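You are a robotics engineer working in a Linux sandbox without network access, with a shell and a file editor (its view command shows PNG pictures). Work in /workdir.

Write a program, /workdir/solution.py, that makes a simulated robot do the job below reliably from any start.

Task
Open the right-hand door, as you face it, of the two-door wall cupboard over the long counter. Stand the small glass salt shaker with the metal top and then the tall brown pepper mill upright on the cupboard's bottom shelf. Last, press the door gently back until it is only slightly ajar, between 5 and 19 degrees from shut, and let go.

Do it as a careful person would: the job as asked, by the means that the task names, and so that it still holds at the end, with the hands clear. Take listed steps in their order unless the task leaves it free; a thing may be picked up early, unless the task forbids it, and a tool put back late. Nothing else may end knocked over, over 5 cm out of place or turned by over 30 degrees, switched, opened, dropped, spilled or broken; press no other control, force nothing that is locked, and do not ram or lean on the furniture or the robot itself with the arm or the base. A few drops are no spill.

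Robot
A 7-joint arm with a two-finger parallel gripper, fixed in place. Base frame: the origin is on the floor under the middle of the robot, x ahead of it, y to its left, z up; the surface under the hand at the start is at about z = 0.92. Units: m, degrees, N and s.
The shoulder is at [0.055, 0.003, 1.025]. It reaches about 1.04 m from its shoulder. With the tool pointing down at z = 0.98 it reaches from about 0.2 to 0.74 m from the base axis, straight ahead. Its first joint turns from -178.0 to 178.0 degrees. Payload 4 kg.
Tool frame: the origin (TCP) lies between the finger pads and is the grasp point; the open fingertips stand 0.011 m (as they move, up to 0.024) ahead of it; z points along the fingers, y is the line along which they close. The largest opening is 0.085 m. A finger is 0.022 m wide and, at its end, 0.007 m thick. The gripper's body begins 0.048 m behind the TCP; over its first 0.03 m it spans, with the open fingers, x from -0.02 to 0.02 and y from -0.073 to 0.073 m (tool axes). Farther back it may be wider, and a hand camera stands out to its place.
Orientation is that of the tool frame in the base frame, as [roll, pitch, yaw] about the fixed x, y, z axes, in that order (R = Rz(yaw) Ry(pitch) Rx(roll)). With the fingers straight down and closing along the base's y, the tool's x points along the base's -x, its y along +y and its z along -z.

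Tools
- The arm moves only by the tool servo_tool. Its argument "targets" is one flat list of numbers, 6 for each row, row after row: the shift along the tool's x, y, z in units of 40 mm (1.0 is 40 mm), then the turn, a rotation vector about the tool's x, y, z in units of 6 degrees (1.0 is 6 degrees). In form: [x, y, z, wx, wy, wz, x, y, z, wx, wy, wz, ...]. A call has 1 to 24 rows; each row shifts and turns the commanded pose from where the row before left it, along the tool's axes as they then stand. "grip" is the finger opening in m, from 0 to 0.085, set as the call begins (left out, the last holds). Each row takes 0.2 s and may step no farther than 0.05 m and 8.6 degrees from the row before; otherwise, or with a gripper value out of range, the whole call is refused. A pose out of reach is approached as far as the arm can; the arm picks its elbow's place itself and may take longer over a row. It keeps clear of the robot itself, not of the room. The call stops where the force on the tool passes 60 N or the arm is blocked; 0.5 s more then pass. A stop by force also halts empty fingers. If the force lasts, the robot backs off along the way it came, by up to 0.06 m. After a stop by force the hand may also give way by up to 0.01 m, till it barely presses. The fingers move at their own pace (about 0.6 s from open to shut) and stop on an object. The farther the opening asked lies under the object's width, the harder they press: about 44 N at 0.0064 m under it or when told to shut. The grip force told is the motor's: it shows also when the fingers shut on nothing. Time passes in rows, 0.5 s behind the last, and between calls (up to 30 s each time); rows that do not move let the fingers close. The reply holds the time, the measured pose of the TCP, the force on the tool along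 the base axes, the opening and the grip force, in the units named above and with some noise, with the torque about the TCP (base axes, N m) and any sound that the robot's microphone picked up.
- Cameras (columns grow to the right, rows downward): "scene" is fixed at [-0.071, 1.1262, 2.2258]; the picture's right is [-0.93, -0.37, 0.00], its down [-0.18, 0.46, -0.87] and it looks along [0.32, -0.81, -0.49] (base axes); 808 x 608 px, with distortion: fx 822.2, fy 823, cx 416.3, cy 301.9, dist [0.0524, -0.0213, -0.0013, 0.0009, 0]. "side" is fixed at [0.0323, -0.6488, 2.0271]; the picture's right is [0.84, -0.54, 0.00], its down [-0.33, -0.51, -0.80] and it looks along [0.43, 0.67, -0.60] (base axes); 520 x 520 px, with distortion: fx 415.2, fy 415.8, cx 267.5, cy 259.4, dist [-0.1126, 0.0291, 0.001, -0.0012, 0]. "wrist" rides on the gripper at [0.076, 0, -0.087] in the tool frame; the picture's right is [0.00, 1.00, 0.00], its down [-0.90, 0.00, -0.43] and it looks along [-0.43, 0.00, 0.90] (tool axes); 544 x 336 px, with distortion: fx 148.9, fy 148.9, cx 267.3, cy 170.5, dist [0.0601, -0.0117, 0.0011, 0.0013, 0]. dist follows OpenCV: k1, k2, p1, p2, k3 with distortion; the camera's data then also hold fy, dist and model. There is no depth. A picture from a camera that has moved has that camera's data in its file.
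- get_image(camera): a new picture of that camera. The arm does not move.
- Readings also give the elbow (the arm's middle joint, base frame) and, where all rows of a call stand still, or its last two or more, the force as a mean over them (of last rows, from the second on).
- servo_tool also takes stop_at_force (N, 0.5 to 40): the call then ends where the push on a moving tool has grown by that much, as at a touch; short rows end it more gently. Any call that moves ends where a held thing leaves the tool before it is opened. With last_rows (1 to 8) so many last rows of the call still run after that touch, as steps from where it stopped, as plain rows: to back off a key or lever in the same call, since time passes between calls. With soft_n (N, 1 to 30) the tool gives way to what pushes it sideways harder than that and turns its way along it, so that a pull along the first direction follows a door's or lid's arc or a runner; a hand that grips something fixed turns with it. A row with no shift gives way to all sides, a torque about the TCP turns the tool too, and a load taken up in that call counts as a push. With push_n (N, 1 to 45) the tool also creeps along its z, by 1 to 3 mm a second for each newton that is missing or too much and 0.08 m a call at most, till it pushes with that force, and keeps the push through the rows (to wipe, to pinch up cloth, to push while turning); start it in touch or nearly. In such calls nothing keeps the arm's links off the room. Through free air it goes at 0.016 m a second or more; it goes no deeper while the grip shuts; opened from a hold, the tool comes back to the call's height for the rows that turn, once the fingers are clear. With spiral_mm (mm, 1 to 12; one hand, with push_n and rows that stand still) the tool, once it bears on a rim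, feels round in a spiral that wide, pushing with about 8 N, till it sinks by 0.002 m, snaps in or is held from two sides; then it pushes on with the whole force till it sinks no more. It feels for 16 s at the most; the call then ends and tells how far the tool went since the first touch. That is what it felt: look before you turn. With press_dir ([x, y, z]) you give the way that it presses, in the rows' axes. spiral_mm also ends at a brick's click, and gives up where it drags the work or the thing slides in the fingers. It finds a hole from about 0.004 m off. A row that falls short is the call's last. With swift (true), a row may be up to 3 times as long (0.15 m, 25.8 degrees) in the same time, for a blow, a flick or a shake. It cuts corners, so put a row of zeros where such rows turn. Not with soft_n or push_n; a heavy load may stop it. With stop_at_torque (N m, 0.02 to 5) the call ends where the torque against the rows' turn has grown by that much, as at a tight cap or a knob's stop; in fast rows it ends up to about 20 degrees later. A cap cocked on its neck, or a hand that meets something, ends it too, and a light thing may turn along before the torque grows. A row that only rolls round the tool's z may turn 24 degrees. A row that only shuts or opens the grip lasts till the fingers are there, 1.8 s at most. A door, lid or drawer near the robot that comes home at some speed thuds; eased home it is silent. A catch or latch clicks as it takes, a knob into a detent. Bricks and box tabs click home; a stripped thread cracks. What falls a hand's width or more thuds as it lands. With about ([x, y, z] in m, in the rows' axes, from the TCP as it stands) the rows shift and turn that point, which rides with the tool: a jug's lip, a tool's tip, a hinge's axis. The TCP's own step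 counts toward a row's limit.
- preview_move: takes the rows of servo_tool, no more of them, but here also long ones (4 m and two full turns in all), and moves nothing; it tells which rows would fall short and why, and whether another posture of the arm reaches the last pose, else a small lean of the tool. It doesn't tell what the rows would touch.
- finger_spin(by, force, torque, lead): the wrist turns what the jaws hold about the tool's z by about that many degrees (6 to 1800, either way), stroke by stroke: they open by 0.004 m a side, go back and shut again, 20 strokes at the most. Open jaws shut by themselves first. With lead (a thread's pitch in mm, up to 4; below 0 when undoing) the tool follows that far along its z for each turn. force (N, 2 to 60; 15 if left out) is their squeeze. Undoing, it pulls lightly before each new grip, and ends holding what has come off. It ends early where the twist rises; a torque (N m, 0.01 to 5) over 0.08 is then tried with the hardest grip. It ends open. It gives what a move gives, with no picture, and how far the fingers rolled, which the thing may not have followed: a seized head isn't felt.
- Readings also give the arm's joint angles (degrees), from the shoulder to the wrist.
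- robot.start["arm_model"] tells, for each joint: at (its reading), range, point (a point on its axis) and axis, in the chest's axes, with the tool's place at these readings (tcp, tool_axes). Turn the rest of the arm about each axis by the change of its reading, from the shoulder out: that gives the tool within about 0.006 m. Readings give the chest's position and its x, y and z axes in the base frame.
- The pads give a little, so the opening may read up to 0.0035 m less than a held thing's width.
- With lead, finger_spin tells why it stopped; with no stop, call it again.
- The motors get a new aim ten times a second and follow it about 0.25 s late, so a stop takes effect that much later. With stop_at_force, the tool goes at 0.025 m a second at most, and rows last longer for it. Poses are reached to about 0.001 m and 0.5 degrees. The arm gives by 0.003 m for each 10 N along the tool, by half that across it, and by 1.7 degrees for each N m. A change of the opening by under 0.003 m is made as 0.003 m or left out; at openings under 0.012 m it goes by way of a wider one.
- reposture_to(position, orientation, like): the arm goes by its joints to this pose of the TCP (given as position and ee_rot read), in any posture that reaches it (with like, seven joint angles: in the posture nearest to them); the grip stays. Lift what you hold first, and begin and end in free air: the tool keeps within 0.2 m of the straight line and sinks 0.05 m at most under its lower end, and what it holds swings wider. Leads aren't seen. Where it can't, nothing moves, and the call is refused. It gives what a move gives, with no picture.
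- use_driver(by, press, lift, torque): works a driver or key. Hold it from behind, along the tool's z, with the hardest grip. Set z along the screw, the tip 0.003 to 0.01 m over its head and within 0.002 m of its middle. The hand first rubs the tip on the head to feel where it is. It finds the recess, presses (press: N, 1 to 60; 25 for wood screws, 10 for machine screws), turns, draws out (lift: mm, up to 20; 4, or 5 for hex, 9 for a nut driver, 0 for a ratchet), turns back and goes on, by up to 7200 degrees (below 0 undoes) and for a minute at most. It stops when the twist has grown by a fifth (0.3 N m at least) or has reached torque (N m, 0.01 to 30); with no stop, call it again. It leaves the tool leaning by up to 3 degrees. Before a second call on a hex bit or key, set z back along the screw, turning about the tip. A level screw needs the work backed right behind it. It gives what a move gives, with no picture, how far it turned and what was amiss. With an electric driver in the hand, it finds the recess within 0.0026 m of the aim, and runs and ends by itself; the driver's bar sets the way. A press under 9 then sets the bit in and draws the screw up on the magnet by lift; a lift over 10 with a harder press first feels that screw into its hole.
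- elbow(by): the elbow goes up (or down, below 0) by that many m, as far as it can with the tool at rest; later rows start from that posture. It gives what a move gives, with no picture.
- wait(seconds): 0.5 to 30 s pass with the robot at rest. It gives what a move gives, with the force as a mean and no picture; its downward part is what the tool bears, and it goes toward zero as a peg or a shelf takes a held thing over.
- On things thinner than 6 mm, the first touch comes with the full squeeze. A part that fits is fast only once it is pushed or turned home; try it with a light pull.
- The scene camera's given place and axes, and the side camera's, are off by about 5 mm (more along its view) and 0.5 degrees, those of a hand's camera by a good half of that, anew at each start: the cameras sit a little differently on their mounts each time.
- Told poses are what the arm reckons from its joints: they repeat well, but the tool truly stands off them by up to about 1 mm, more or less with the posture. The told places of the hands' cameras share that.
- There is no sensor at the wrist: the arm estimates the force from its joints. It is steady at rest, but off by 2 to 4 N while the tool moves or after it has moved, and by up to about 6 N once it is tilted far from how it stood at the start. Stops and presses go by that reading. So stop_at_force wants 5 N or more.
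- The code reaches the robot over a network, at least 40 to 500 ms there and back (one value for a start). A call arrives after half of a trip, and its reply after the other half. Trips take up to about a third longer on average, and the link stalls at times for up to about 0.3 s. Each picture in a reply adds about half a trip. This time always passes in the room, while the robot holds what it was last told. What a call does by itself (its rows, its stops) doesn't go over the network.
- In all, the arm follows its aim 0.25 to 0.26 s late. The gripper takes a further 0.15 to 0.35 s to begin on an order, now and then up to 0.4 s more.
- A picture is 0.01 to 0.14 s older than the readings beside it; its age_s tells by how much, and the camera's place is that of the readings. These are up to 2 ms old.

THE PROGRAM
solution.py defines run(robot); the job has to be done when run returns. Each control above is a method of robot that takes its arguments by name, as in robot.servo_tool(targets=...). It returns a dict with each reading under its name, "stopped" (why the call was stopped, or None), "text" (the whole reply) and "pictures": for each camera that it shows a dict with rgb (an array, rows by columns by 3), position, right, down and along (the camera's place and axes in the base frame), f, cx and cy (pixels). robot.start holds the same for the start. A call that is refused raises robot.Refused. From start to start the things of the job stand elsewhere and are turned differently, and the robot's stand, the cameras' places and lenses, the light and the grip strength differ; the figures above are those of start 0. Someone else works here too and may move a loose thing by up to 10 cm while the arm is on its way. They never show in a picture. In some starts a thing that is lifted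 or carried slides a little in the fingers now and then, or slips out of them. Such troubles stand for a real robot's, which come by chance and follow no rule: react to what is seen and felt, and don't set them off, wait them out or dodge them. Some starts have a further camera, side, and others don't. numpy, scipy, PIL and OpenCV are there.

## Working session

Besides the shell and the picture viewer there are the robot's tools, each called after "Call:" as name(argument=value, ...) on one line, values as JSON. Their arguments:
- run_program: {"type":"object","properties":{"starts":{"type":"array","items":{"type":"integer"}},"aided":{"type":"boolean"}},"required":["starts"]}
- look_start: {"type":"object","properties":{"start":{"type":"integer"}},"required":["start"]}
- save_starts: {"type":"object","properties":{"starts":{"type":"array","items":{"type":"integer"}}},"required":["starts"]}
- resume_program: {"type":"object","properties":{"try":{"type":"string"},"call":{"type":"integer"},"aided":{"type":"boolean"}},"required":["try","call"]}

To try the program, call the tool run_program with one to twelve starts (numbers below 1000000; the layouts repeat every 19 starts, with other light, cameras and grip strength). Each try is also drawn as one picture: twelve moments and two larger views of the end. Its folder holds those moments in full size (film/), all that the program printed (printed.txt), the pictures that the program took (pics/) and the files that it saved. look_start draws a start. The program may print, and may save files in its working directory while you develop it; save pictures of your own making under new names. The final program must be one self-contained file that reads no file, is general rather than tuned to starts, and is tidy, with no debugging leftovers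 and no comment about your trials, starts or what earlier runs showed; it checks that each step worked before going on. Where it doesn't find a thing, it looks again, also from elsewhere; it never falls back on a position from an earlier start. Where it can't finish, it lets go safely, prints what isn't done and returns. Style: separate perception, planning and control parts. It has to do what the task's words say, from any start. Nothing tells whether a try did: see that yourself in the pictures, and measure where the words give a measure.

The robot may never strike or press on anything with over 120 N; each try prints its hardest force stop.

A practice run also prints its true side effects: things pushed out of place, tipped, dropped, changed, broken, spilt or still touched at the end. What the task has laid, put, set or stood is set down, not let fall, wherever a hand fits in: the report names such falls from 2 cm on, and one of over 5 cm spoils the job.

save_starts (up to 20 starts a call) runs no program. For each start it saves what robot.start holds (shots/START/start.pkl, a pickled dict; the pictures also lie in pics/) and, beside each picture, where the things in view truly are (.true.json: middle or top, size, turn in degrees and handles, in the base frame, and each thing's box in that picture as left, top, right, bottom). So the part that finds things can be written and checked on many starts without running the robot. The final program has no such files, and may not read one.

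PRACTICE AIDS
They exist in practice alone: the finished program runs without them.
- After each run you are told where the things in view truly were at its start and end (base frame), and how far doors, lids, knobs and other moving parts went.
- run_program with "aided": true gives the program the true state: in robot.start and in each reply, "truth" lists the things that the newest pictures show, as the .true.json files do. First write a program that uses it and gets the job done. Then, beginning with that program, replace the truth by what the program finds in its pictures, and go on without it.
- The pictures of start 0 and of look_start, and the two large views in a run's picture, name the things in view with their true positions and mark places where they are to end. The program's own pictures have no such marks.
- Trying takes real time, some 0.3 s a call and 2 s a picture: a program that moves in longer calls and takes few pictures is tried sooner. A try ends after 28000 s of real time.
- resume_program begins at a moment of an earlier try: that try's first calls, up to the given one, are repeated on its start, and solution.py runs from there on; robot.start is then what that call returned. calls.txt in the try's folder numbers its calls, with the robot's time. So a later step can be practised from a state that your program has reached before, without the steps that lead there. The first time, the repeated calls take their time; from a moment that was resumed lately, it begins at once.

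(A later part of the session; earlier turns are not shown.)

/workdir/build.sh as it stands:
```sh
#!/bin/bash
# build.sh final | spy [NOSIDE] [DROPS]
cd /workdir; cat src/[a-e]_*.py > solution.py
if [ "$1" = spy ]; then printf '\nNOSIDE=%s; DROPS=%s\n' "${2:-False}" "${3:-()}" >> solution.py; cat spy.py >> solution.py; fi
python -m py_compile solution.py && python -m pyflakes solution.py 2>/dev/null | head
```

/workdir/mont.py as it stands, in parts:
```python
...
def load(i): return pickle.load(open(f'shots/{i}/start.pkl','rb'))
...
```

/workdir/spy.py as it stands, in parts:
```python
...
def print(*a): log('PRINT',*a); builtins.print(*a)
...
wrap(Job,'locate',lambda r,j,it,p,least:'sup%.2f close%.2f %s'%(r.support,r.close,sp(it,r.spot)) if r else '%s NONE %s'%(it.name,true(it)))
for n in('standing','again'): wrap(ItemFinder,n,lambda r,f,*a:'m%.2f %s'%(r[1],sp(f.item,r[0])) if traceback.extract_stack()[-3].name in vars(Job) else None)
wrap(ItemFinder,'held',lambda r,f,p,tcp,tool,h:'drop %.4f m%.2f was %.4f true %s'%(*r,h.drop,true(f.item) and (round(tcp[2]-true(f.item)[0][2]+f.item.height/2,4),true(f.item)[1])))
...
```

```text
truly, at the end (base frame, m): right pantry cupboard door middle [0.677, -0.349, 1.818], turned to 0.0 degrees (shut 0.0, open 108.0); salt shaker middle [0.261, -0.421, 0.964], turned -141.0 degrees; pepper mill middle [0.395, -0.614, 1.01], turned -150.0 degrees; pepper top middle [0.572, 0.028, 0.944], turned -90.0 degrees; hollowed pepper middle [0.615, 0.135, 0.964], turned -90.0 degrees; kitchen scale tare button middle [0.541, -0.263, 0.939], slid to -0.0 (shut 0.0, open 0.002); hollowed pepper middle [0.68, 0.035, 0.961], turned -53.0 degrees; kitchen scale middle [0.625, -0.205, 0.929], turned -88.0 degrees; top prep unit drawer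 middle [0.559, 0.007, 0.786], slid to 0.0 (shut 0.0, open 0.595); serving spoon middle [0.66, -0.072, 0.931], turned 2.0 degrees; baking sheet middle [0.728, 0.132, 0.932], turned -90.0 degrees; hollowed pepper middle [0.76, 0.14, 0.963], turned -16.0 degrees
truly, parts that move: right pantry cupboard door turns from 0 (shut) to 108 (open) degrees: 0 at the start, 0 to 0 on the way, 0 at the end; kitchen scale tare button slides from 0 (shut) to 2 (open) mm: -0 at the start, -0 to -0 on the way, -0 at the end; top prep unit drawer slides from 0 (shut) to 595 (open) mm: 0 at the start, 0 to 0 on the way, 0 at the end
Traceback (most recent call last):
  File "solution.py", line 2049, in run
    try: SPY.job=Job(SPY); SPY.job.do()
                           ~~~~~~~~~~^^
  File "solution.py", line 1612, in do
    trouble = self.attempt(step, tries)
  File "solution.py", line 1624, in attempt
    return step()
  File "solution.py", line 1698, in find_cupboard
    self.survey(pictures)
    ~~~~~~~~~~~^^^^^^^^^^
  File "solution.py", line 1795, in survey
    sightings = {item: self.locate(item, pictures, least)
                       ~~~~~~~~~~~^^^^^^^^^^^^^^^^^^^^^^^
  File "solution.py", line 2015, in g
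    t=time.time(); r=f(*a,**k); m=show(r,*a,**k)
                     ~^^^^^^^^
  File "solution.py", line 1783, in locate
    for sighting in finder.sightings(pictures, kitchen, area, upright)
                    ~~~~~~~~~~~~~~~~^^^^^^^^^^^^^^^^^^^^^^^^^^^^^^^^^^
  File "solution.py", line 706, in sightings
    spots, matches = zip(*(self.again([other], kitchen, spot, 0.024, wary=True) for other in pictures))
                     ~~~^^^^^^^^^^^^^^^^^^^^^^^^^^^^^^^^^^^^^^^^^^^^^^^^^^^^^^^^^^^^^^^^^^^^^^^^^^^^^^^
  File "solution.py", line 706, in <genexpr>
    spots, matches = zip(*(self.again([other], kitchen, spot, 0.024, wary=True) for other in pictures))
                           ~~~~~~~~~~^^^^^^^^^^^^^^^^^^^^^^^^^^^^^^^^^^^^^^^^^^
  File "solution.py", line 2015, in g
    t=time.time(); r=f(*a,**k); m=show(r,*a,**k)
                                  ~~~~^^^^^^^^^^
TypeError: <lambda>() got an unexpected keyword argument 'wary'

start 105: the program crashed; ended at 0 s after 0 calls; force stops 0; side effects: none; picture: runs/020_start105/film.png
truly, at the start (base frame, m): right pantry cupboard door middle [0.627, 0.101, 1.818], turned to 0.0 degrees (shut 0.0, open 108.0); salt shaker middle [0.372, 0.252, 0.964], turned 20.0 degrees; pepper mill middle [0.293, 0.014, 1.01], turned 4.0 degrees; stoneware mixing bowl middle [0.59, 0.0, 0.977], turned -90.0 degrees; trivet middle [0.55, -0.25, 0.929], turned -82.0 degrees; dial middle [0.725, -0.18, 0.968], turned to 0.0 degrees (shut 0.0, open 355.0); kitchen timer middle [0.725, -0.18, 0.937], turned -105.0 degrees; kitchen scale tare button middle [0.491, 0.187, 0.939], slid to -0.0 (shut 0.0, open 0.002); lid middle [0.86, 0.0, 1.051], turned -98.0 degrees; measuring jug middle [0.55, -0.45,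 0.992], turned -104.0 degrees; kitchen scale middle [0.575, 0.245, 0.929], turned -88.0 degrees; fragrant rice box middle [0.87, -0.14, 1.005], turned -85.0 degrees; tomato puree carton middle [0.86, 0.0, 0.986], turned -98.0 degrees; lid middle [0.88, 0.095, 1.014], turned -74.0 degrees
truly, at the end (base frame, m): right pantry cupboard door middle [0.627, 0.101, 1.818], turned to 0.0 degrees (shut 0.0, open 108.0); salt shaker middle [0.372, 0.252, 0.964], turned 20.0 degrees; pepper mill middle [0.293, 0.014, 1.01], turned 4.0 degrees; stoneware mixing bowl middle [0.59, 0.0, 0.977], turned -90.0 degrees; trivet middle [0.55, -0.25, 0.929], turned -82.0 degrees; dial middle [0.725, -0.18, 0.968], turned to 0.0 degrees (shut 0.0, open 355.0); kitchen timer middle [0.725, -0.18, 0.937], turned -105.0 degrees; kitchen scale tare button middle [0.491, 0.187, 0.939], slid to -0.0 (shut 0.0, open 0.002); lid middle [0.86, 0.0, 1.051], turned -98.0 degrees; measuring jug middle [0.55, -0.45, 0.992], turned -104.0 degrees; kitchen scale middle [0.575, 0.245, 0.929], turned -88.0 degrees; fragrant rice box middle [0.87, -0.14, 1.005], turned -85.0 degrees; tomato puree carton middle [0.86, 0.0, 0.986], turned -98.0 degrees; lid middle [0.88, 0.095, 1.014], turned -74.0 degrees
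truly, parts that move: right pantry cupboard door turns from 0 (shut) to 108 (open) degrees: 0 at the start, 0 to 0 on the way, 0 at the end; dial turns from 0 (shut) to 355 (open) degrees: 0 at the start, 0 to 0 on the way, 0 at the end; kitchen scale tare button slides from 0 (shut) to 2 (open) mm: -0 at the start, -0 to -0 on the way, -0 at the end
Traceback (most recent call last):
  File "solution.py", line 2049, in run
    try: SPY.job=Job(SPY); SPY.job.do()
                           ~~~~~~~~~~^^
  File "solution.py", line 1612, in do
    trouble = self.attempt(step, tries)
  File "solution.py", line 1624, in attempt
    return step()
  File "solution.py", line 1698, in find_cupboard
    self.survey(pictures)
    ~~~~~~~~~~~^^^^^^^^^^
  File "solution.py", line 1795, in survey
    sightings = {item: self.locate(item, pictures, least)
                       ~~~~~~~~~~~^^^^^^^^^^^^^^^^^^^^^^^
  File "solution.py", line 2015, in g
    t=time.time(); r=f(*a,**k); m=show(r,*a,**k)
                     ~^^^^^^^^
  File "solution.py", line 1783, in locate
    for sighting in finder.sightings(pictures, kitchen, area, upright)
                    ~~~~~~~~~~~~~~~~^^^^^^^^^^^^^^^^^^^^^^^^^^^^^^^^^^
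  File "solution.py", line 706, in sightings
    spots, matches = zip(*(self.again([other], kitchen, spot, 0.024, wary=True) for other in pictures))
                     ~~~^^^^^^^^^^^^^^^^^^^^^^^^^^^^^^^^^^^^^^^^^^^^^^^^^^^^^^^^^^^^^^^^^^^^^^^^^^^^^^^
  File "solution.py", line 706, in <genexpr>
    spots, matches = zip(*(self.again([other], kitchen, spot, 0.024, wary=True) for other in pictures))
                           ~~~~~~~~~~^^^^^^^^^^^^^^^^^^^^^^^^^^^^^^^^^^^^^^^^^^
  File "solution.py", line 2015, in g
    t=time.time(); r=f(*a,**k); m=show(r,*a,**k)
                                  ~~~~^^^^^^^^^^
TypeError: <lambda>() got an unexpected keyword argument 'wary'

start 106: the program crashed; ended at 0 s after 0 calls; force stops 0; side effects: none; picture: runs/020_start106/film.png
truly, at the start (base frame, m): right pantry cupboard door middle [0.627, 0.001, 1.818], turned to 0.0 degrees (shut 0.0, open 108.0); salt shaker middle [0.339, 0.338, 0.964], turned -89.0 degrees; pepper mill middle [0.36, 0.129, 1.01], turned 163.0 degrees; kitchen scale tare button middle [0.491, 0.087, 0.939], slid to -0.0 (shut 0.0, open 0.002); kitchen scale middle [0.575, 0.145, 0.929], turned -88.0 degrees; stoneware mixing bowl middle [0.59, -0.1, 0.977], turned -90.0 degrees; serving spoon middle [0.61, 0.278, 0.931], turned 2.0 degrees; pepper top middle [0.522, 0.378, 0.944], turned -90.0 degrees; hollowed pepper middle [0.63, 0.385, 0.961], turned -53.0 degrees; lid middle [0.868, 0.095, 1.014], turned -86.0 degrees; lid middle [0.88, 0.155, 1.014], turned -98.0 degrees; lid middle [0.86, -0.065, 1.051], turned -98.0 degrees; lid middle [0.88, 0.03, 1.014], turned -74.0 degrees; spice jar middle [0.868, 0.095, 0.97], turned -86.0 degrees; olive oil bottle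 middle [0.865, 0.25, 1.064], turned -80.0 degrees; hollowed pepper middle [0.565, 0.485, 0.964], turned -90.0 degrees
truly, at the end (base frame, m): right pantry cupboard door middle [0.627, 0.001, 1.818], turned to 0.0 degrees (shut 0.0, open 108.0); salt shaker middle [0.339, 0.338, 0.964], turned -89.0 degrees; pepper mill middle [0.36, 0.129, 1.01], turned 163.0 degrees; kitchen scale tare button middle [0.491, 0.087, 0.939], slid to -0.0 (shut 0.0, open 0.002); kitchen scale middle [0.575, 0.145, 0.929], turned -88.0 degrees; stoneware mixing bowl middle [0.59, -0.1, 0.977], turned -90.0 degrees; serving spoon middle [0.61, 0.278, 0.931], turned 2.0 degrees; pepper top middle [0.522, 0.378, 0.944], turned -90.0 degrees; hollowed pepper middle [0.63, 0.385, 0.961], turned -53.0 degrees; lid middle [0.868, 0.095, 1.014], turned -86.0 degrees; lid middle [0.88, 0.155, 1.014], turned -98.0 degrees; lid middle [0.86, -0.065, 1.051], turned -98.0 degrees; lid middle [0.88, 0.03, 1.014], turned -74.0 degrees; spice jar middle [0.868, 0.095, 0.97], turned -86.0 degrees; olive oil bottle middle [0.865, 0.25, 1.064], turned -80.0 degrees; hollowed pepper middle [0.565, 0.485, 0.964], turned -90.0 degrees
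truly, parts that move: right pantry cupboard door turns from 0 (shut) to 108 (open) degrees: 0 at the start, 0 to 0 on the way, 0 at the end; kitchen scale tare button slides from 0 (shut) to 2 (open) mm: -0 at the start, -0 to -0 on the way, -0 at the end
Traceback (most recent call last):
  File "solution.py", line 2049, in run
    try: SPY.job=Job(SPY); SPY.job.do()
                           ~~~~~~~~~~^^
  File "solution.py", line 1612, in do
    trouble = self.attempt(step, tries)
  File "solution.py", line 1624, in attempt
    return step()
  File "solution.py", line 1698, in find_cupboard
    self.survey(pictures)
    ~~~~~~~~~~~^^^^^^^^^^
  File "solution.py", line 1795, in survey
    sightings = {item: self.locate(item, pictures, least)
                       ~~~~~~~~~~~^^^^^^^^^^^^^^^^^^^^^^^
  File "solution.py", line 2015, in g
    t=time.time(); r=f(*a,**k); m=show(r,*a,**k)
                     ~^^^^^^^^
  File "solution.py", line 1783, in locate
    for sighting in finder.sightings(pictures, kitchen, area, upright)
                    ~~~~~~~~~~~~~~~~^^^^^^^^^^^^^^^^^^^^^^^^^^^^^^^^^^
  File "solution.py", line 706, in sightings
    spots, matches = zip(*(self.again([other], kitchen, spot, 0.024, wary=True) for other in pictures))
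                     ~~~^^^^^^^^^^^^^^^^^^^^^^^^^^^^^^^^^^^^^^^^^^^^^^^^^^^^^^^^^^^^^^^^^^^^^^^^^^^^^^^
  File "solution.py", line 706, in <genexpr>
    spots, matches = zip(*(self.again([other], kitchen, spot, 0.024, wary=True) for other in pictures))
                           ~~~~~~~~~~^^^^^^^^^^^^^^^^^^^^^^^^^^^^^^^^^^^^^^^^^^
  File "solution.py", line 2015, in g
    t=time.time(); r=f(*a,**k); m=show(r,*a,**k)
                                  ~~~~^^^^^^^^^^
TypeError: <lambda>() got an unexpected keyword argument 'wary'

start 107: the program crashed; ended at 0 s after 0 calls; force stops 0; side effects: none; picture: runs/020_start107/film.png
truly, at the start (base frame, m): right pantry cupboard door middle [0.727, 0.301, 1.818], turned to 0.0 degrees (shut 0.0, open 108.0); salt shaker middle [0.34, 0.475, 0.964], turned -1.0 degrees; pepper mill middle [0.516, 0.249, 1.01], turned 160.0 degrees; trivet middle [0.65, -0.05, 0.929], turned -82.0 degrees; stoneware mixing bowl middle [0.69, 0.2, 0.977], turned -90.0 degrees; measuring jug middle [0.65, -0.25, 0.992], turned -104.0 degrees
truly, at the end (base frame, m): right pantry cupboard door middle [0.727, 0.301, 1.818], turned to 0.0 degrees (shut 0.0, open 108.0); salt shaker middle [0.34, 0.475, 0.964], turned -1.0 degrees; pepper mill middle [0.516, 0.249, 1.01], turned 160.0 degrees; trivet middle [0.65, -0.05, 0.929], turned -82.0 degrees; stoneware mixing bowl middle [0.69, 0.2, 0.977], turned -90.0 degrees; measuring jug middle [0.65, -0.25, 0.992], turned -104.0 degrees
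truly, parts that move: right pantry cupboard door turns from 0 (shut) to 108 (open) degrees: 0 at the start, 0 to 0 on the way, 0 at the end
Traceback (most recent call last):
  File "solution.py", line 2049, in run
    try: SPY.job=Job(SPY); SPY.job.do()
                           ~~~~~~~~~~^^
  File "solution.py", line 1612, in do
    trouble = self.attempt(step, tries)
  File "solution.py", line 1624, in attempt
    return step()
  File "solution.py", line 1698, in find_cupboard
    self.survey(pictures)
    ~~~~~~~~~~~^^^^^^^^^^
  File "solution.py", line 1795, in survey
    sightings = {item: self.locate(item, pictures, least)
                       ~~~~~~~~~~~^^^^^^^^^^^^^^^^^^^^^^^
  File "solution.py", line 2015, in g
    t=time.time(); r=f(*a,**k); m=show(r,*a,**k)
                     ~^^^^^^^^
  File "solution.py", line 1783, in locate
    for sighting in finder.sightings(pictures, kitchen, area, upright)
                    ~~~~~~~~~~~~~~~~^^^^^^^^^^^^^^^^^^^^^^^^^^^^^^^^^^
  File "solution.py", line 706, in sightings
    spots, matches = zip(*(self.again([other], kitchen, spot, 0.024, wary=True) for other in pictures))
                     ~~~^^^^^^^^^^^^^^^^^^^^^^^^^^^^^^^^^^^^^^^^^^^^^^^^^^^^^^^^^^^^^^^^^^^^^^^^^^^^^^^
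  File "solution.py", line 706, in <genexpr>
    spots, matches = zip(*(self.again([other], kitchen, spot, 0.024, wary=True) for other in pictures))
                           ~~~~~~~~~~^^^^^^^^^^^^^^^^^^^^^^^^^^^^^^^^^^^^^^^^^^
  File "solution.py", line 2015, in g
    t=time.time(); r=f(*a,**k); m=show(r,*a,**k)
                                  ~~~~^^^^^^^^^^
TypeError: <lambda>() got an unexpected keyword argument 'wary'

start 108: the program crashed; ended at 0 s after 0 calls; force stops 0; side effects: none; picture: runs/020_start108/film.png
truly, at the start (base frame, m): right pantry cupboard door middle [0.655, 0.302, 1.818], turned to 0.0 degrees (shut 0.0, open 108.0); salt shaker middle [0.56, 0.074, 0.964], turned -63.0 degrees; pepper mill middle [0.397, -0.028, 1.01], turned -140.0 degrees; kitchen scale tare button middle [0.498, 0.267, 0.939], slid to -0.0 (shut 0.0, open 0.002); stoneware mixing bowl middle [0.7, 0.205, 0.977], turned -45.0 degrees
truly, at the end (base frame, m): right pantry cupboard door middle [0.655, 0.302, 1.818], turned to 0.0 degrees (shut 0.0, open 108.0); salt shaker middle [0.56, 0.074, 0.964], turned -63.0 degrees; pepper mill middle [0.397, -0.028, 1.01], turned -140.0 degrees; kitchen scale tare button middle [0.498, 0.267, 0.939], slid to -0.0 (shut 0.0, open 0.002); stoneware mixing bowl middle [0.7, 0.205, 0.977], turned -45.0 degrees
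truly, parts that move: right pantry cupboard door turns from 0 (shut) to 108 (open) degrees: 0 at the start, 0 to 0 on the way, 0 at the end; kitchen scale tare button slides from 0 (shut) to 2 (open) mm: -0 at the start, -0 to -0 on the way, -0 at the end
Traceback (most recent call last):
  File "solution.py", line 2049, in run
    try: SPY.job=Job(SPY); SPY.job.do()
                           ~~~~~~~~~~^^
  File "solution.py", line 1612, in do
    trouble = self.attempt(step, tries)
  File "solution.py", line 1624, in attempt
    return step()
  File "solution.py", line 1698, in find_cupboard
    self.survey(pictures)
    ~~~~~~~~~~~^^^^^^^^^^
  File "solution.py", line 1795, in survey
    sightings = {item: self.locate(item, pictures, least)
                       ~~~~~~~~~~~^^^^^^^^^^^^^^^^^^^^^^^
  File "solution.py", line 2015, in g
    t=time.time(); r=f(*a,**k); m=show(r,*a,**k)
                     ~^^^^^^^^
  File "solution.py", line 1783, in locate
    for sighting in finder.sightings(pictures, kitchen, area, upright)
                    ~~~~~~~~~~~~~~~~^^^^^^^^^^^^^^^^^^^^^^^^^^^^^^^^^^
  File "solution.py", line 706, in sightings
    spots, matches = zip(*(self.again([other], kitchen, spot, 0.024, wary=True) for other in pictures))
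                     ~~~^^^^^^^^^^^^^^^^^^^^^^^^^^^^^^^^^^^^^^^^^^^^^^^^^^^^^^^^^^^^^^^^^^^^^^^^^^^^^^^
  File "solution.py", line 706, in <genexpr>
    spots, matches = zip(*(self.again([other], kitchen, spot, 0.024, wary=True) for other in pictures))
                           ~~~~~~~~~~^^^^^^^^^^^^^^^^^^^^^^^^^^^^^^^^^^^^^^^^^^
  File "solution.py", line 2015, in g
    t=time.time(); r=f(*a,**k); m=show(r,*a,**k)
                                  ~~~~^^^^^^^^^^
TypeError: <lambda>() got an unexpected keyword argument 'wary'

start 109: the program crashed; ended at 0 s after 0 calls; force stops 0; side effects: none; picture: runs/020_start109/film.png
truly, at the start (base frame, m): right pantry cupboard door middle [0.627, 0.001, 1.818], turned to 0.0 degrees (shut 0.0, open 108.0); salt shaker middle [0.223, -0.01, 0.964], turned 97.0 degrees; pepper mill middle [0.265, -0.131, 1.01], turned 5.0 degrees; kitchen scale tare button middle [0.491, 0.087, 0.939], slid to -0.0 (shut 0.0, open 0.002); stoneware mixing bowl middle [0.59, -0.1, 0.977], turned -90.0 degrees; kitchen scale middle [0.575, 0.145, 0.929], turned -88.0 degrees; trivet middle [0.55, -0.35, 0.929], turned -82.0 degrees; serving spoon middle [0.61, 0.278, 0.931], turned 2.0 degrees; pepper top middle [0.522, 0.378, 0.944], turned -90.0 degrees
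truly, at the end (base frame, m): right pantry cupboard door middle [0.627, 0.001, 1.818], turned to 0.0 degrees (shut 0.0, open 108.0); salt shaker middle [0.223, -0.01, 0.964], turned 97.0 degrees; pepper mill middle [0.265, -0.131, 1.01], turned 5.0 degrees; kitchen scale tare button middle [0.491, 0.087, 0.939], slid to -0.0 (shut 0.0, open 0.002); stoneware mixing bowl middle [0.59, -0.1, 0.977], turned -90.0 degrees; kitchen scale middle [0.575, 0.145, 0.929], turned -88.0 degrees; trivet middle [0.55, -0.35, 0.929], turned -82.0 degrees; serving spoon middle [0.61, 0.278, 0.931], turned 2.0 degrees; pepper top middle [0.522, 0.378, 0.944], turned -90.0 degrees
truly, parts that move: right pantry cupboard door turns from 0 (shut) to 108 (open) degrees: 0 at the start, 0 to 0 on the way, 0 at the end; kitchen scale tare button slides from 0 (shut) to 2 (open) mm: -0 at the start, -0 to -0 on the way, -0 at the end
Traceback (most recent call last):
  File "solution.py", line 2049, in run
    try: SPY.job=Job(SPY); SPY.job.do()
                           ~~~~~~~~~~^^
  File "solution.py", line 1612, in do
    trouble = self.attempt(step, tries)
  File "solution.py", line 1624, in attempt
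    return step()
  File "solution.py", line 1698, in find_cupboard
    self.survey(pictures)
    ~~~~~~~~~~~^^^^^^^^^^
  File "solution.py", line 1795, in survey
    sightings = {item: self.locate(item, pictures, least)
                       ~~~~~~~~~~~^^^^^^^^^^^^^^^^^^^^^^^
  File "solution.py", line 2015, in g
    t=time.time(); r=f(*a,**k); m=show(r,*a,**k)
                     ~^^^^^^^^
  File "solution.py", line 1783, in locate
    for sighting in finder.sightings(pictures, kitchen, area, upright)
                    ~~~~~~~~~~~~~~~~^^^^^^^^^^^^^^^^^^^^^^^^^^^^^^^^^^
  File "solution.py", line 706, in sightings
    spots, matches = zip(*(self.again([other], kitchen, spot, 0.024, wary=True) for other in pictures))
                     ~~~^^^^^^^^^^^^^^^^^^^^^^^^^^^^^^^^^^^^^^^^^^^^^^^^^^^^^^^^^^^^^^^^^^^^^^^^^^^^^^^
  File "solution.py", line 706, in <genexpr>
    spots, matches = zip(*(self.again([other], kitchen, spot, 0.024, wary=True) for other in pictures))
                           ~~~~~~~~~~^^^^^^^^^^^^^^^^^^^^^^^^^^^^^^^^^^^^^^^^^^
  File "solution.py", line 2015, in g
    t=time.time(); r=f(*a,**k); m=show(r,*a,**k)
                                  ~~~~^^^^^^^^^^
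TypeError: <lambda>() got an unexpected keyword argument 'wary'

start 110: the program crashed; ended at 0 s after 0 calls; force stops 0; side effects: none; picture: runs/020_start110/film.png
truly, at the start (base frame, m): right pantry cupboard door middle [0.677, 0.051, 1.818], turned to 0.0 degrees (shut 0.0, open 108.0); salt shaker middle [0.327, 0.204, 0.964], turned 171.0 degrees; pepper mill middle [0.323, -0.091, 1.01], turned -108.0 degrees; kitchen scale tare button middle [0.541, 0.137, 0.939], slid to -0.0 (shut 0.0, open 0.002); stoneware mixing bowl middle [0.64, -0.05, 0.977], turned -90.0 degrees; kitchen scale middle [0.625, 0.195, 0.929], turned -88.0 degrees; serving spoon middle [0.66, 0.328, 0.931], turned 2.0 degrees; pepper top middle [0.572, 0.428, 0.944], turned -90.0 degrees; trivet middle [0.6, -0.3, 0.929], turned -82.0 degrees; hollowed pepper middle [0.68, 0.435, 0.961], turned -53.0 degrees; lid middle [0.918, 0.092, 1.014], turned -86.0 degrees; dial middle [0.775, -0.23, 0.968], turned to 0.0 degrees (shut 0.0, open 355.0); lid middle [0.91, -0.068, 1.051], turned -98.0 degrees
truly, at the end (base frame, m): right pantry cupboard door middle [0.677, 0.051, 1.818], turned to 0.0 degrees (shut 0.0, open 108.0); salt shaker middle [0.327, 0.204, 0.964], turned 171.0 degrees; pepper mill middle [0.323, -0.091, 1.01], turned -108.0 degrees; kitchen scale tare button middle [0.541, 0.137, 0.939], slid to -0.0 (shut 0.0, open 0.002); stoneware mixing bowl middle [0.64, -0.05, 0.977], turned -90.0 degrees; kitchen scale middle [0.625, 0.195, 0.929], turned -88.0 degrees; serving spoon middle [0.66, 0.328, 0.931], turned 2.0 degrees; pepper top middle [0.572, 0.428, 0.944], turned -90.0 degrees; trivet middle [0.6, -0.3, 0.929], turned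 -82.0 degrees; hollowed pepper middle [0.68, 0.435, 0.961], turned -53.0 degrees; lid middle [0.918, 0.092, 1.014], turned -86.0 degrees; dial middle [0.775, -0.23, 0.968], turned to 0.0 degrees (shut 0.0, open 355.0); lid middle [0.91, -0.068, 1.051], turned -98.0 degrees
truly, parts that move: right pantry cupboard door turns from 0 (shut) to 108 (open) degrees: 0 at the start, 0 to 0 on the way, 0 at the end; kitchen scale tare button slides from 0 (shut) to 2 (open) mm: -0 at the start, -0 to -0 on the way, -0 at the end; dial turns from 0 (shut) to 355 (open) degrees: 0 at the start, 0 to 0 on the way, 0 at the end
Traceback (most recent call last):
  File "solution.py", line 2049, in run
    try: SPY.job=Job(SPY); SPY.job.do()
                           ~~~~~~~~~~^^
  File "solution.py", line 1612, in do
    trouble = self.attempt(step, tries)
  File "solution.py", line 1624, in attempt
    return step()
  File "solution.py", line 1698, in find_cupboard
    self.survey(pictures)
    ~~~~~~~~~~~^^^^^^^^^^
  File "solution.py", line 1795, in survey
    sightings = {item: self.locate(item, pictures, least)
                       ~~~~~~~~~~~^^^^^^^^^^^^^^^^^^^^^^^
  File "solution.py", line 2015, in g
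    t=time.time(); r=f(*a,**k); m=show(r,*a,**k)
                     ~^^^^^^^^
  File "solution.py", line 1783, in locate
    for sighting in finder.sightings(pictures, kitchen, area, upright)
                    ~~~~~~~~~~~~~~~~^^^^^^^^^^^^^^^^^^^^^^^^^^^^^^^^^^
  File "solution.py", line 706, in sightings
    spots, matches = zip(*(self.again([other], kitchen, spot, 0.024, wary=True) for other in pictures))
                     ~~~^^^^^^^^^^^^^^^^^^^^^^^^^^^^^^^^^^^^^^^^^^^^^^^^^^^^^^^^^^^^^^^^^^^^^^^^^^^^^^^
  File "solution.py", line 706, in <genexpr>
    spots, matches = zip(*(self.again([other], kitchen, spot, 0.024, wary=True) for other in pictures))
                           ~~~~~~~~~~^^^^^^^^^^^^^^^^^^^^^^^^^^^^^^^^^^^^^^^^^^
  File "solution.py", line 2015, in g
    t=time.time(); r=f(*a,**k); m=show(r,*a,**k)
                                  ~~~~^^^^^^^^^^
TypeError: <lambda>() got an unexpected keyword argument 'wary'

start 111: the program crashed; ended at 0 s after 0 calls; force stops 0; side effects: none; picture: runs/020_start111/film.png
truly, at the start (base frame, m): right pantry cupboard door middle [0.577, 0.151, 1.818], turned to 0.0 degrees (shut 0.0, open 108.0); salt shaker middle [0.239, -0.065, 0.964], turned 172.0 degrees; pepper mill middle [0.187, -0.137, 1.01], turned 91.0 degrees; stoneware mixing bowl middle [0.54, 0.05, 0.977], turned -90.0 degrees; trivet middle [0.5, -0.2, 0.929], turned -82.0 degrees; kitchen scale tare button middle [0.441, 0.237, 0.939], slid to -0.0 (shut 0.0, open 0.002); dial middle [0.675, -0.13, 0.968], turned to 0.0 degrees (shut 0.0, open 355.0); kitchen timer middle [0.675, -0.13, 0.937], turned -105.0 degrees; measuring jug middle [0.5, -0.4, 0.992], turned -104.0 degrees; lid middle [0.767, -0.06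, 1.051], turned -98.0 degrees; tomato puree carton middle [0.767, -0.06, 0.986], turned -98.0 degrees; kitchen scale middle [0.525, 0.295, 0.929], turned -88.0 degrees; lid middle [0.787, 0.035, 1.014], turned -74.0 degrees; lid middle [0.775, 0.1, 1.014], turned -86.0 degrees
truly, at the end (base frame, m): right pantry cupboard door middle [0.577, 0.151, 1.818], turned to 0.0 degrees (shut 0.0, open 108.0); salt shaker middle [0.239, -0.065, 0.964], turned 172.0 degrees; pepper mill middle [0.187, -0.137, 1.01], turned 91.0 degrees; stoneware mixing bowl middle [0.54, 0.05, 0.977], turned -90.0 degrees; trivet middle [0.5, -0.2, 0.929], turned -82.0 degrees; kitchen scale tare button middle [0.441, 0.237, 0.939], slid to -0.0 (shut 0.0, open 0.002); dial middle [0.675, -0.13, 0.968], turned to 0.0 degrees (shut 0.0, open 355.0); kitchen timer middle [0.675, -0.13, 0.937], turned -105.0 degrees; measuring jug middle [0.5, -0.4, 0.992], turned -104.0 degrees; lid middle [0.767, -0.06, 1.051], turned -98.0 degrees; tomato puree carton middle [0.767, -0.06, 0.986], turned -98.0 degrees; kitchen scale middle [0.525, 0.295, 0.929], turned -88.0 degrees; lid middle [0.787, 0.035, 1.014], turned -74.0 degrees; lid middle [0.775, 0.1, 1.014], turned -86.0 degrees
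truly, parts that move: right pantry cupboard door turns from 0 (shut) to 108 (open) degrees: 0 at the start, 0 to 0 on the way, 0 at the end; kitchen scale tare button slides from 0 (shut) to 2 (open) mm: -0 at the start, -0 to -0 on the way, -0 at the end; dial turns from 0 (shut) to 355 (open) degrees: 0 at the start, 0 to 0 on the way, 0 at the end
Traceback (most recent call last):
  File "solution.py", line 2049, in run
    try: SPY.job=Job(SPY); SPY.job.do()
                           ~~~~~~~~~~^^
  File "solution.py", line 1612, in do
    trouble = self.attempt(step, tries)
  File "solution.py", line 1624, in attempt
    return step()
  File "solution.py", line 1698, in find_cupboard
    self.survey(pictures)
    ~~~~~~~~~~~^^^^^^^^^^
  File "solution.py", line 1795, in survey
    sightings = {item: self.locate(item, pictures, least)
                       ~~~~~~~~~~~^^^^^^^^^^^^^^^^^^^^^^^
  File "solution.py", line 2015, in g
    t=time.time(); r=f(*a,**k); m=show(r,*a,**k)
                     ~^^^^^^^^
  File "solution.py", line 1783, in locate
    for sighting in finder.sightings(pictures, kitchen, area, upright)
                    ~~~~~~~~~~~~~~~~^^^^^^^^^^^^^^^^^^^^^^^^^^^^^^^^^^
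  File "solution.py", line 706, in sightings
    spots, matches = zip(*(self.again([other], kitchen, spot, 0.024, wary=True) for other in pictures))
                     ~~~^^^^^^^^^^^^^^^^^^^^^^^^^^^^^^^^^^^^^^^^^^^^^^^^^^^^^^^^^^^^^^^^^^^^^^^^^^^^^^^
  File "solution.py", line 706, in <genexpr>
    spots, matches = zip(*(self.again([other], kitchen, spot, 0.024, wary=True) for other in pictures))
                           ~~~~~~~~~~^^^^^^^^^^^^^^^^^^^^^^^^^^^^^^^^^^^^^^^^^^
  File "solution.py", line 2015, in g
    t=time.time(); r=f(*a,**k); m=show(r,*a,**k)
                                  ~~~~^^^^^^^^^^
TypeError: <lambda>() got an unexpected keyword argument 'wary'

start 112: the program crashed; ended at 0 s after 0 calls; force stops 0; side effects: none; picture: runs/020_start112/film.png
truly, at the start (base frame, m): right pantry cupboard door middle [0.627, -0.099, 1.818], turned to 0.0 degrees (shut 0.0, open 108.0); salt shaker middle [0.298, -0.245, 0.964], turned -106.0 degrees; pepper mill middle [0.3, -0.489, 1.01], turned 58.0 degrees; kitchen scale tare button middle [0.491, -0.013, 0.939], slid to -0.0 (shut 0.0, open 0.002); stoneware mixing bowl middle [0.59, -0.2, 0.977], turned -90.0 degrees; kitchen scale middle [0.575, 0.045, 0.929], turned -88.0 degrees; serving spoon middle [0.61, 0.178, 0.931], turned 2.0 degrees; lid middle [0.88, -0.135, 1.014], turned -98.0 degrees; lid middle [0.868, -0.195, 1.014], turned -86.0 degrees; dial middle [0.725, -0.38, 0.968], turned to 0.0 degrees (shut 0.0, open 355.0); trivet middle [0.55, -0.45, 0.929], turned -82.0 degrees; pepper top middle [0.522, 0.278, 0.944], turned -90.0 degrees; kitchen timer middle [0.725, -0.38, 0.937], turned -105.0 degrees; spice jar middle [0.88, -0.135, 0.97], turned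 -98.0 degrees; spice jar middle [0.868, -0.195, 0.97], turned -86.0 degrees; hollowed pepper middle [0.63, 0.285, 0.961], turned -53.0 degrees
truly, at the end (base frame, m): right pantry cupboard door middle [0.627, -0.099, 1.818], turned to 0.0 degrees (shut 0.0, open 108.0); salt shaker middle [0.298, -0.245, 0.964], turned -106.0 degrees; pepper mill middle [0.3, -0.489, 1.01], turned 58.0 degrees; kitchen scale tare button middle [0.491, -0.013, 0.939], slid to -0.0 (shut 0.0, open 0.002); stoneware mixing bowl middle [0.59, -0.2, 0.977], turned -90.0 degrees; kitchen scale middle [0.575, 0.045, 0.929], turned -88.0 degrees; serving spoon middle [0.61, 0.178, 0.931], turned 2.0 degrees; lid middle [0.88, -0.135, 1.014], turned -98.0 degrees; lid middle [0.868, -0.195, 1.014], turned -86.0 degrees; dial middle [0.725, -0.38, 0.968], turned to 0.0 degrees (shut 0.0, open 355.0); trivet middle [0.55, -0.45, 0.929], turned -82.0 degrees; pepper top middle [0.522, 0.278, 0.944], turned -90.0 degrees; kitchen timer middle [0.725, -0.38, 0.937], turned -105.0 degrees; spice jar middle [0.88, -0.135, 0.97], turned -98.0 degrees; spice jar middle [0.868, -0.195, 0.97], turned -86.0 degrees; hollowed pepper middle [0.63, 0.285, 0.961], turned -53.0 degrees
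truly, parts that move: right pantry cupboard door turns from 0 (shut) to 108 (open) degrees: 0 at the start, 0 to 0 on the way, 0 at the end; kitchen scale tare button slides from 0 (shut) to 2 (open) mm: -0 at the start, -0 to -0 on the way, -0 at the end; dial turns from 0 (shut) to 355 (open) degrees: 0 at the start, 0 to 0 on the way, 0 at the end
Traceback (most recent call last):
  File "solution.py", line 2049, in run
    try: SPY.job=Job(SPY); SPY.job.do()
                           ~~~~~~~~~~^^
  File "solution.py", line 1612, in do
    trouble = self.attempt(step, tries)
  File "solution.py", line 1624, in attempt
    return step()
  File "solution.py", line 1698, in find_cupboard
    self.survey(pictures)
    ~~~~~~~~~~~^^^^^^^^^^
  File "solution.py", line 1795, in survey
    sightings = {item: self.locate(item, pictures, least)
                       ~~~~~~~~~~~^^^^^^^^^^^^^^^^^^^^^^^
  File "solution.py", line 2015, in g
    t=time.time(); r=f(*a,**k); m=show(r,*a,**k)
                     ~^^^^^^^^
  File "solution.py", line 1783, in locate
    for sighting in finder.sightings(pictures, kitchen, area, upright)
                    ~~~~~~~~~~~~~~~~^^^^^^^^^^^^^^^^^^^^^^^^^^^^^^^^^^
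  File "solution.py", line 706, in sightings
    spots, matches = zip(*(self.again([other], kitchen, spot, 0.024, wary=True) for other in pictures))
                     ~~~^^^^^^^^^^^^^^^^^^^^^^^^^^^^^^^^^^^^^^^^^^^^^^^^^^^^^^^^^^^^^^^^^^^^^^^^^^^^^^^
  File "solution.py", line 706, in <genexpr>
    spots, matches = zip(*(self.again([other], kitchen, spot, 0.024, wary=True) for other in pictures))
                           ~~~~~~~~~~^^^^^^^^^^^^^^^^^^^^^^^^^^^^^^^^^^^^^^^^^^
  File "solution.py", line 2015, in g
    t=time.time(); r=f(*a,**k); m=show(r,*a,**k)
                                  ~~~~^^^^^^^^^^
TypeError: <lambda>() got an unexpected keyword argument 'wary'
```

```bash
cd /workdir && sed -i "s/wrap(ItemFinder,n,lambda r,f,\*a:/wrap(ItemFinder,n,lambda r,f,*a,**k:/" spy.py && grep -c 'r,f,\*a,\*\*k' spy.py && cat > smoke.py <<'EOF'
# runs solution.py on a saved start up to its first robot call
import runpy,pickle,os,sys,tempfile
start=pickle.load(open('/workdir/shots/%s/start.pkl'%(sys.argv[1] if sys.argv[1:] else 1),'rb'))
os.chdir(tempfile.mkdtemp())
class Stop(BaseException): pass
class R:
    class Refused(Exception): pass
    def __getattr__(s,n):
        def f(**k): raise Stop(n)
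        return f
r=R(); r.start=start
try: runpy.run_path('/workdir/solution.py')['run'](r)
except Stop as e: print('reached first call',e)
EOF
./build.sh spy && python smoke.py
```

```text
1
reached first call servo_tool
```

Call:
run_program(starts=[113,114,115,116,118,119])

```text
start 113: the program ran to its end; ended at 221 s after 76 calls; force stops 0; side effects: none; picture: runs/021_start113/film.png
truly, at the start (base frame, m): right pantry cupboard door middle [0.655, 0.373, 1.818], turned to 0.0 degrees (shut 0.0, open 108.0); salt shaker middle [0.549, -0.011, 0.964], turned 70.0 degrees; pepper mill middle [0.506, 0.075, 1.01], turned 82.0 degrees; kitchen scale tare button middle [0.498, 0.338, 0.939], slid to -0.0 (shut 0.0, open 0.002)
truly, at the end (base frame, m): right pantry cupboard door middle [0.628, 0.344, 1.818], turned to 11.4 degrees (shut 0.0, open 108.0); salt shaker middle [0.618, 0.493, 1.522], turned 51.0 degrees; pepper mill middle [0.716, 0.429, 1.568], turned 66.0 degrees
truly, parts that move: right pantry cupboard door turns from 0 (shut) to 108 (open) degrees: 0 at the start, 0 to 90.3 on the way, 11.4 at the end; kitchen scale tare button slides from 0 (shut) to 2 (open) mm: -0 at the start, -0 to -0 on the way, -0 at the end; left pantry cupboard door turns from 0 (shut) to 108 (open) degrees: 0 at the start, 0 to 0 on the way, 0 at the end
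Done: both are on the shelf and the door is ajar.

start 114: the program ran to its end; ended at 213 s after 75 calls; force stops 0; side effects: none; picture: runs/021_start114/film.png
truly, at the start (base frame, m): right pantry cupboard door middle [0.727, -0.099, 1.818], turned to 0.0 degrees (shut 0.0, open 108.0); salt shaker middle [0.493, -0.118, 0.964], turned -49.0 degrees; pepper mill middle [0.324, -0.163, 1.01], turned -75.0 degrees; kitchen scale tare button middle [0.591, -0.013, 0.939], slid to -0.0 (shut 0.0, open 0.002); kitchen scale middle [0.675, 0.045, 0.929], turned -88.0 degrees; stoneware mixing bowl middle [0.69, -0.2, 0.977], turned -90.0 degrees
truly, at the end (base frame, m): right pantry cupboard door middle [0.687, -0.102, 1.818], turned to 11.6 degrees (shut 0.0, open 108.0); salt shaker middle [0.79, 0.011, 1.522], turned -96.0 degrees; pepper mill middle [0.816, -0.095, 1.568], turned -113.0 degrees
truly, parts that move: right pantry cupboard door turns from 0 (shut) to 108 (open) degrees: 0 at the start, 0 to 92.8 on the way, 11.6 at the end; kitchen scale tare button slides from 0 (shut) to 2 (open) mm: -0 at the start, -0 to -0 on the way, -0 at the end; left pantry cupboard door turns from 0 (shut) to 108 (open) degrees: 0 at the start, 0 to 0 on the way, 0 at the end; dial turns from 0 (shut) to 355 (open) degrees: 0 at the start, 0 to 0 on the way, 0 at the end; top prep unit drawer slides from 0 (shut) to 595 (open) mm: 0 at the start, 0 to 0 on the way, 0 at the end
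Done: both are on the shelf and the door is ajar.

start 115: the program ran to its end; ended at 357 s after 116 calls; force stops 0; side effects: none; picture: runs/021_start115/film.png
truly, at the start (base frame, m): right pantry cupboard door middle [0.727, 0.101, 1.818], turned to 0.0 degrees (shut 0.0, open 108.0); salt shaker middle [0.372, 0.076, 0.964], turned 103.0 degrees; pepper mill middle [0.518, -0.065, 1.01], turned 76.0 degrees; stoneware mixing bowl middle [0.69, 0.0, 0.977], turned -90.0 degrees; trivet middle [0.65, -0.25, 0.929], turned -82.0 degrees; kitchen scale tare button middle [0.591, 0.187, 0.939], slid to -0.0 (shut 0.0, open 0.002); dial middle [0.825, -0.18, 0.968], turned to 0.0 degrees (shut 0.0, open 355.0); measuring jug middle [0.65, -0.45, 0.992], turned -104.0 degrees; kitchen timer middle [0.825, -0.18, 0.937], turned -105.0 degrees
truly, at the end (base frame, m): right pantry cupboard door middle [0.688, 0.099, 1.818], turned to 11.3 degrees (shut 0.0, open 108.0); salt shaker middle [0.782, 0.219, 1.522], turned 30.0 degrees; pepper mill middle [0.802, 0.058, 1.568], turned 112.0 degrees
truly, parts that move: right pantry cupboard door turns from 0 (shut) to 108 (open) degrees: 0 at the start, 0 to 99.9 on the way, 11.3 at the end; kitchen scale tare button slides from 0 (shut) to 2 (open) mm: -0 at the start, -0 to -0 on the way, -0 at the end; dial turns from 0 (shut) to 355 (open) degrees: 0 at the start, 0 to 0 on the way, 0 at the end; left pantry cupboard door turns from 0 (shut) to 108 (open) degrees: 0 at the start, 0 to 0 on the way, 0 at the end
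Trouble: the item slipped out of the fingers.
Trouble: the item slipped out of the fingers.
Done: both are on the shelf and the door is ajar.

start 116: the program ran to its end; ended at 372 s after 131 calls; force stops 0; side effects: mill tipped; mill on the floor; picture: runs/021_start116/film.png
truly, at the start (base frame, m): right pantry cupboard door middle [0.727, 0.101, 1.818], turned to 0.0 degrees (shut 0.0, open 108.0); salt shaker middle [0.45, 0.102, 0.964], turned -72.0 degrees; pepper mill middle [0.469, -0.156, 1.01], turned -174.0 degrees; kitchen scale tare button middle [0.591, 0.187, 0.939], slid to -0.0 (shut 0.0, open 0.002); stoneware mixing bowl middle [0.69, 0.0, 0.977], turned -90.0 degrees; kitchen scale middle [0.675, 0.245, 0.929], turned -88.0 degrees; trivet middle [0.65, -0.25, 0.929], turned -82.0 degrees; dial middle [0.825, -0.18, 0.968], turned to 0.0 degrees (shut 0.0, open 355.0)
truly, at the end (base frame, m): right pantry cupboard door middle [0.52, -0.126, 1.818], turned to 100.4 degrees (shut 0.0, open 108.0); salt shaker middle [0.781, 0.189, 1.522], turned -129.0 degrees; kitchen scale tare button middle [0.591, 0.187, 0.939], slid to -0.0 (shut 0.0, open 0.002)
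truly, parts that move: right pantry cupboard door turns from 0 (shut) to 108 (open) degrees: 0 at the start, 0 to 100.4 on the way, 100.4 at the end; kitchen scale tare button slides from 0 (shut) to 2 (open) mm: -0 at the start, -0 to -0 on the way, -0 at the end; dial turns from 0 (shut) to 355 (open) degrees: 0 at the start, 0 to 0 on the way, 0 at the end; left pantry cupboard door turns from 0 (shut) to 108 (open) degrees: 0 at the start, 0 to 0 on the way, 0 at the end
Trouble: the item slipped out of the fingers.
Trouble: the pepper mill isn't seen.
Trouble: the pepper mill isn't seen.
Stopped, as the pepper mill isn't seen. Not done: stand the pepper mill on the shelf; press the door back till it is ajar.

start 118: the program ran to its end; ended at 364 s after 113 calls; force stops 0; side effects: none; picture: runs/021_start118/film.png
truly, at the start (base frame, m): right pantry cupboard door middle [0.677, 0.051, 1.818], turned to 0.0 degrees (shut 0.0, open 108.0); salt shaker middle [0.372, 0.289, 0.964], turned -80.0 degrees; pepper mill middle [0.271, -0.044, 1.01], turned 48.0 degrees; kitchen scale tare button middle [0.541, 0.137, 0.939], slid to -0.0 (shut 0.0, open 0.002); kitchen scale middle [0.625, 0.195, 0.929], turned -88.0 degrees; stoneware mixing bowl middle [0.64, -0.05, 0.977], turned -90.0 degrees; serving spoon middle [0.66, 0.328, 0.931], turned 2.0 degrees; pepper top middle [0.572, 0.428, 0.944], turned -90.0 degrees; hollowed pepper middle [0.68, 0.435, 0.961], turned -53.0 degrees; lid middle [0.91, -0.01, 1.051], turned -98.0 degrees; lid middle [0.918, 0.15, 1.014], turned -86.0 degrees
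truly, at the end (base frame, m): right pantry cupboard door middle [0.635, 0.048, 1.818], turned to 12.1 degrees (shut 0.0, open 108.0); salt shaker middle [0.743, 0.17, 1.522], turned -173.0 degrees; pepper mill middle [0.77, 0.05, 1.568], turned -47.0 degrees
truly, parts that move: right pantry cupboard door turns from 0 (shut) to 108 (open) degrees: 0 at the start, 0 to 99.5 on the way, 12.1 at the end; kitchen scale tare button slides from 0 (shut) to 2 (open) mm: -0 at the start, -0 to -0 on the way, -0 at the end; left pantry cupboard door turns from 0 (shut) to 108 (open) degrees: 0 at the start, 0 to 0 on the way, 0 at the end; second prep unit drawer slides from 0 (shut) to 595 (open) mm: 0 at the start, 0 to 0 on the way, 0 at the end; dial turns from 0 (shut) to 355 (open) degrees: 0 at the start, 0 to 0 on the way, 0 at the end
Trouble: the item slipped out of the fingers.
Trouble: the item slipped out of the fingers.
Done: both are on the shelf and the door is ajar.

start 119: the program ran to its end; ended at 346 s after 103 calls; force stops 0; side effects: none; picture: runs/021_start119/film.png
truly, at the start (base frame, m): right pantry cupboard door middle [0.627, 0.201, 1.818], turned to 0.0 degrees (shut 0.0, open 108.0); salt shaker middle [0.252, 0.12, 0.964], turned 116.0 degrees; pepper mill middle [0.226, 0.015, 1.01], turned -74.0 degrees; trivet middle [0.55, -0.15, 0.929], turned -82.0 degrees; stoneware mixing bowl middle [0.59, 0.1, 0.977], turned -90.0 degrees; measuring jug middle [0.55, -0.35, 0.992], turned -104.0 degrees; dial middle [0.725, -0.08, 0.968], turned to 0.0 degrees (shut 0.0, open 355.0); kitchen scale tare button middle [0.491, 0.287, 0.939], slid to -0.0 (shut 0.0, open 0.002); kitchen timer middle [0.725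, -0.08, 0.937], turned -105.0 degrees
truly, at the end (base frame, m): right pantry cupboard door middle [0.588, 0.199, 1.818], turned to 11.1 degrees (shut 0.0, open 108.0); salt shaker middle [0.703, 0.308, 1.522], turned 59.0 degrees; pepper mill middle [0.705, 0.125, 1.568], turned -172.0 degrees
truly, parts that move: right pantry cupboard door turns from 0 (shut) to 108 (open) degrees: 0 at the start, 0 to 100.2 on the way, 11.1 at the end; dial turns from 0 (shut) to 355 (open) degrees: 0 at the start, 0 to 0 on the way, 0 at the end; kitchen scale tare button slides from 0 (shut) to 2 (open) mm: -0 at the start, -0 to -0 on the way, -0 at the end; left pantry cupboard door turns from 0 (shut) to 108 (open) degrees: 0 at the start, 0 to 0 on the way, 0 at the end
Done: both are on the shelf and the door is ajar.
```

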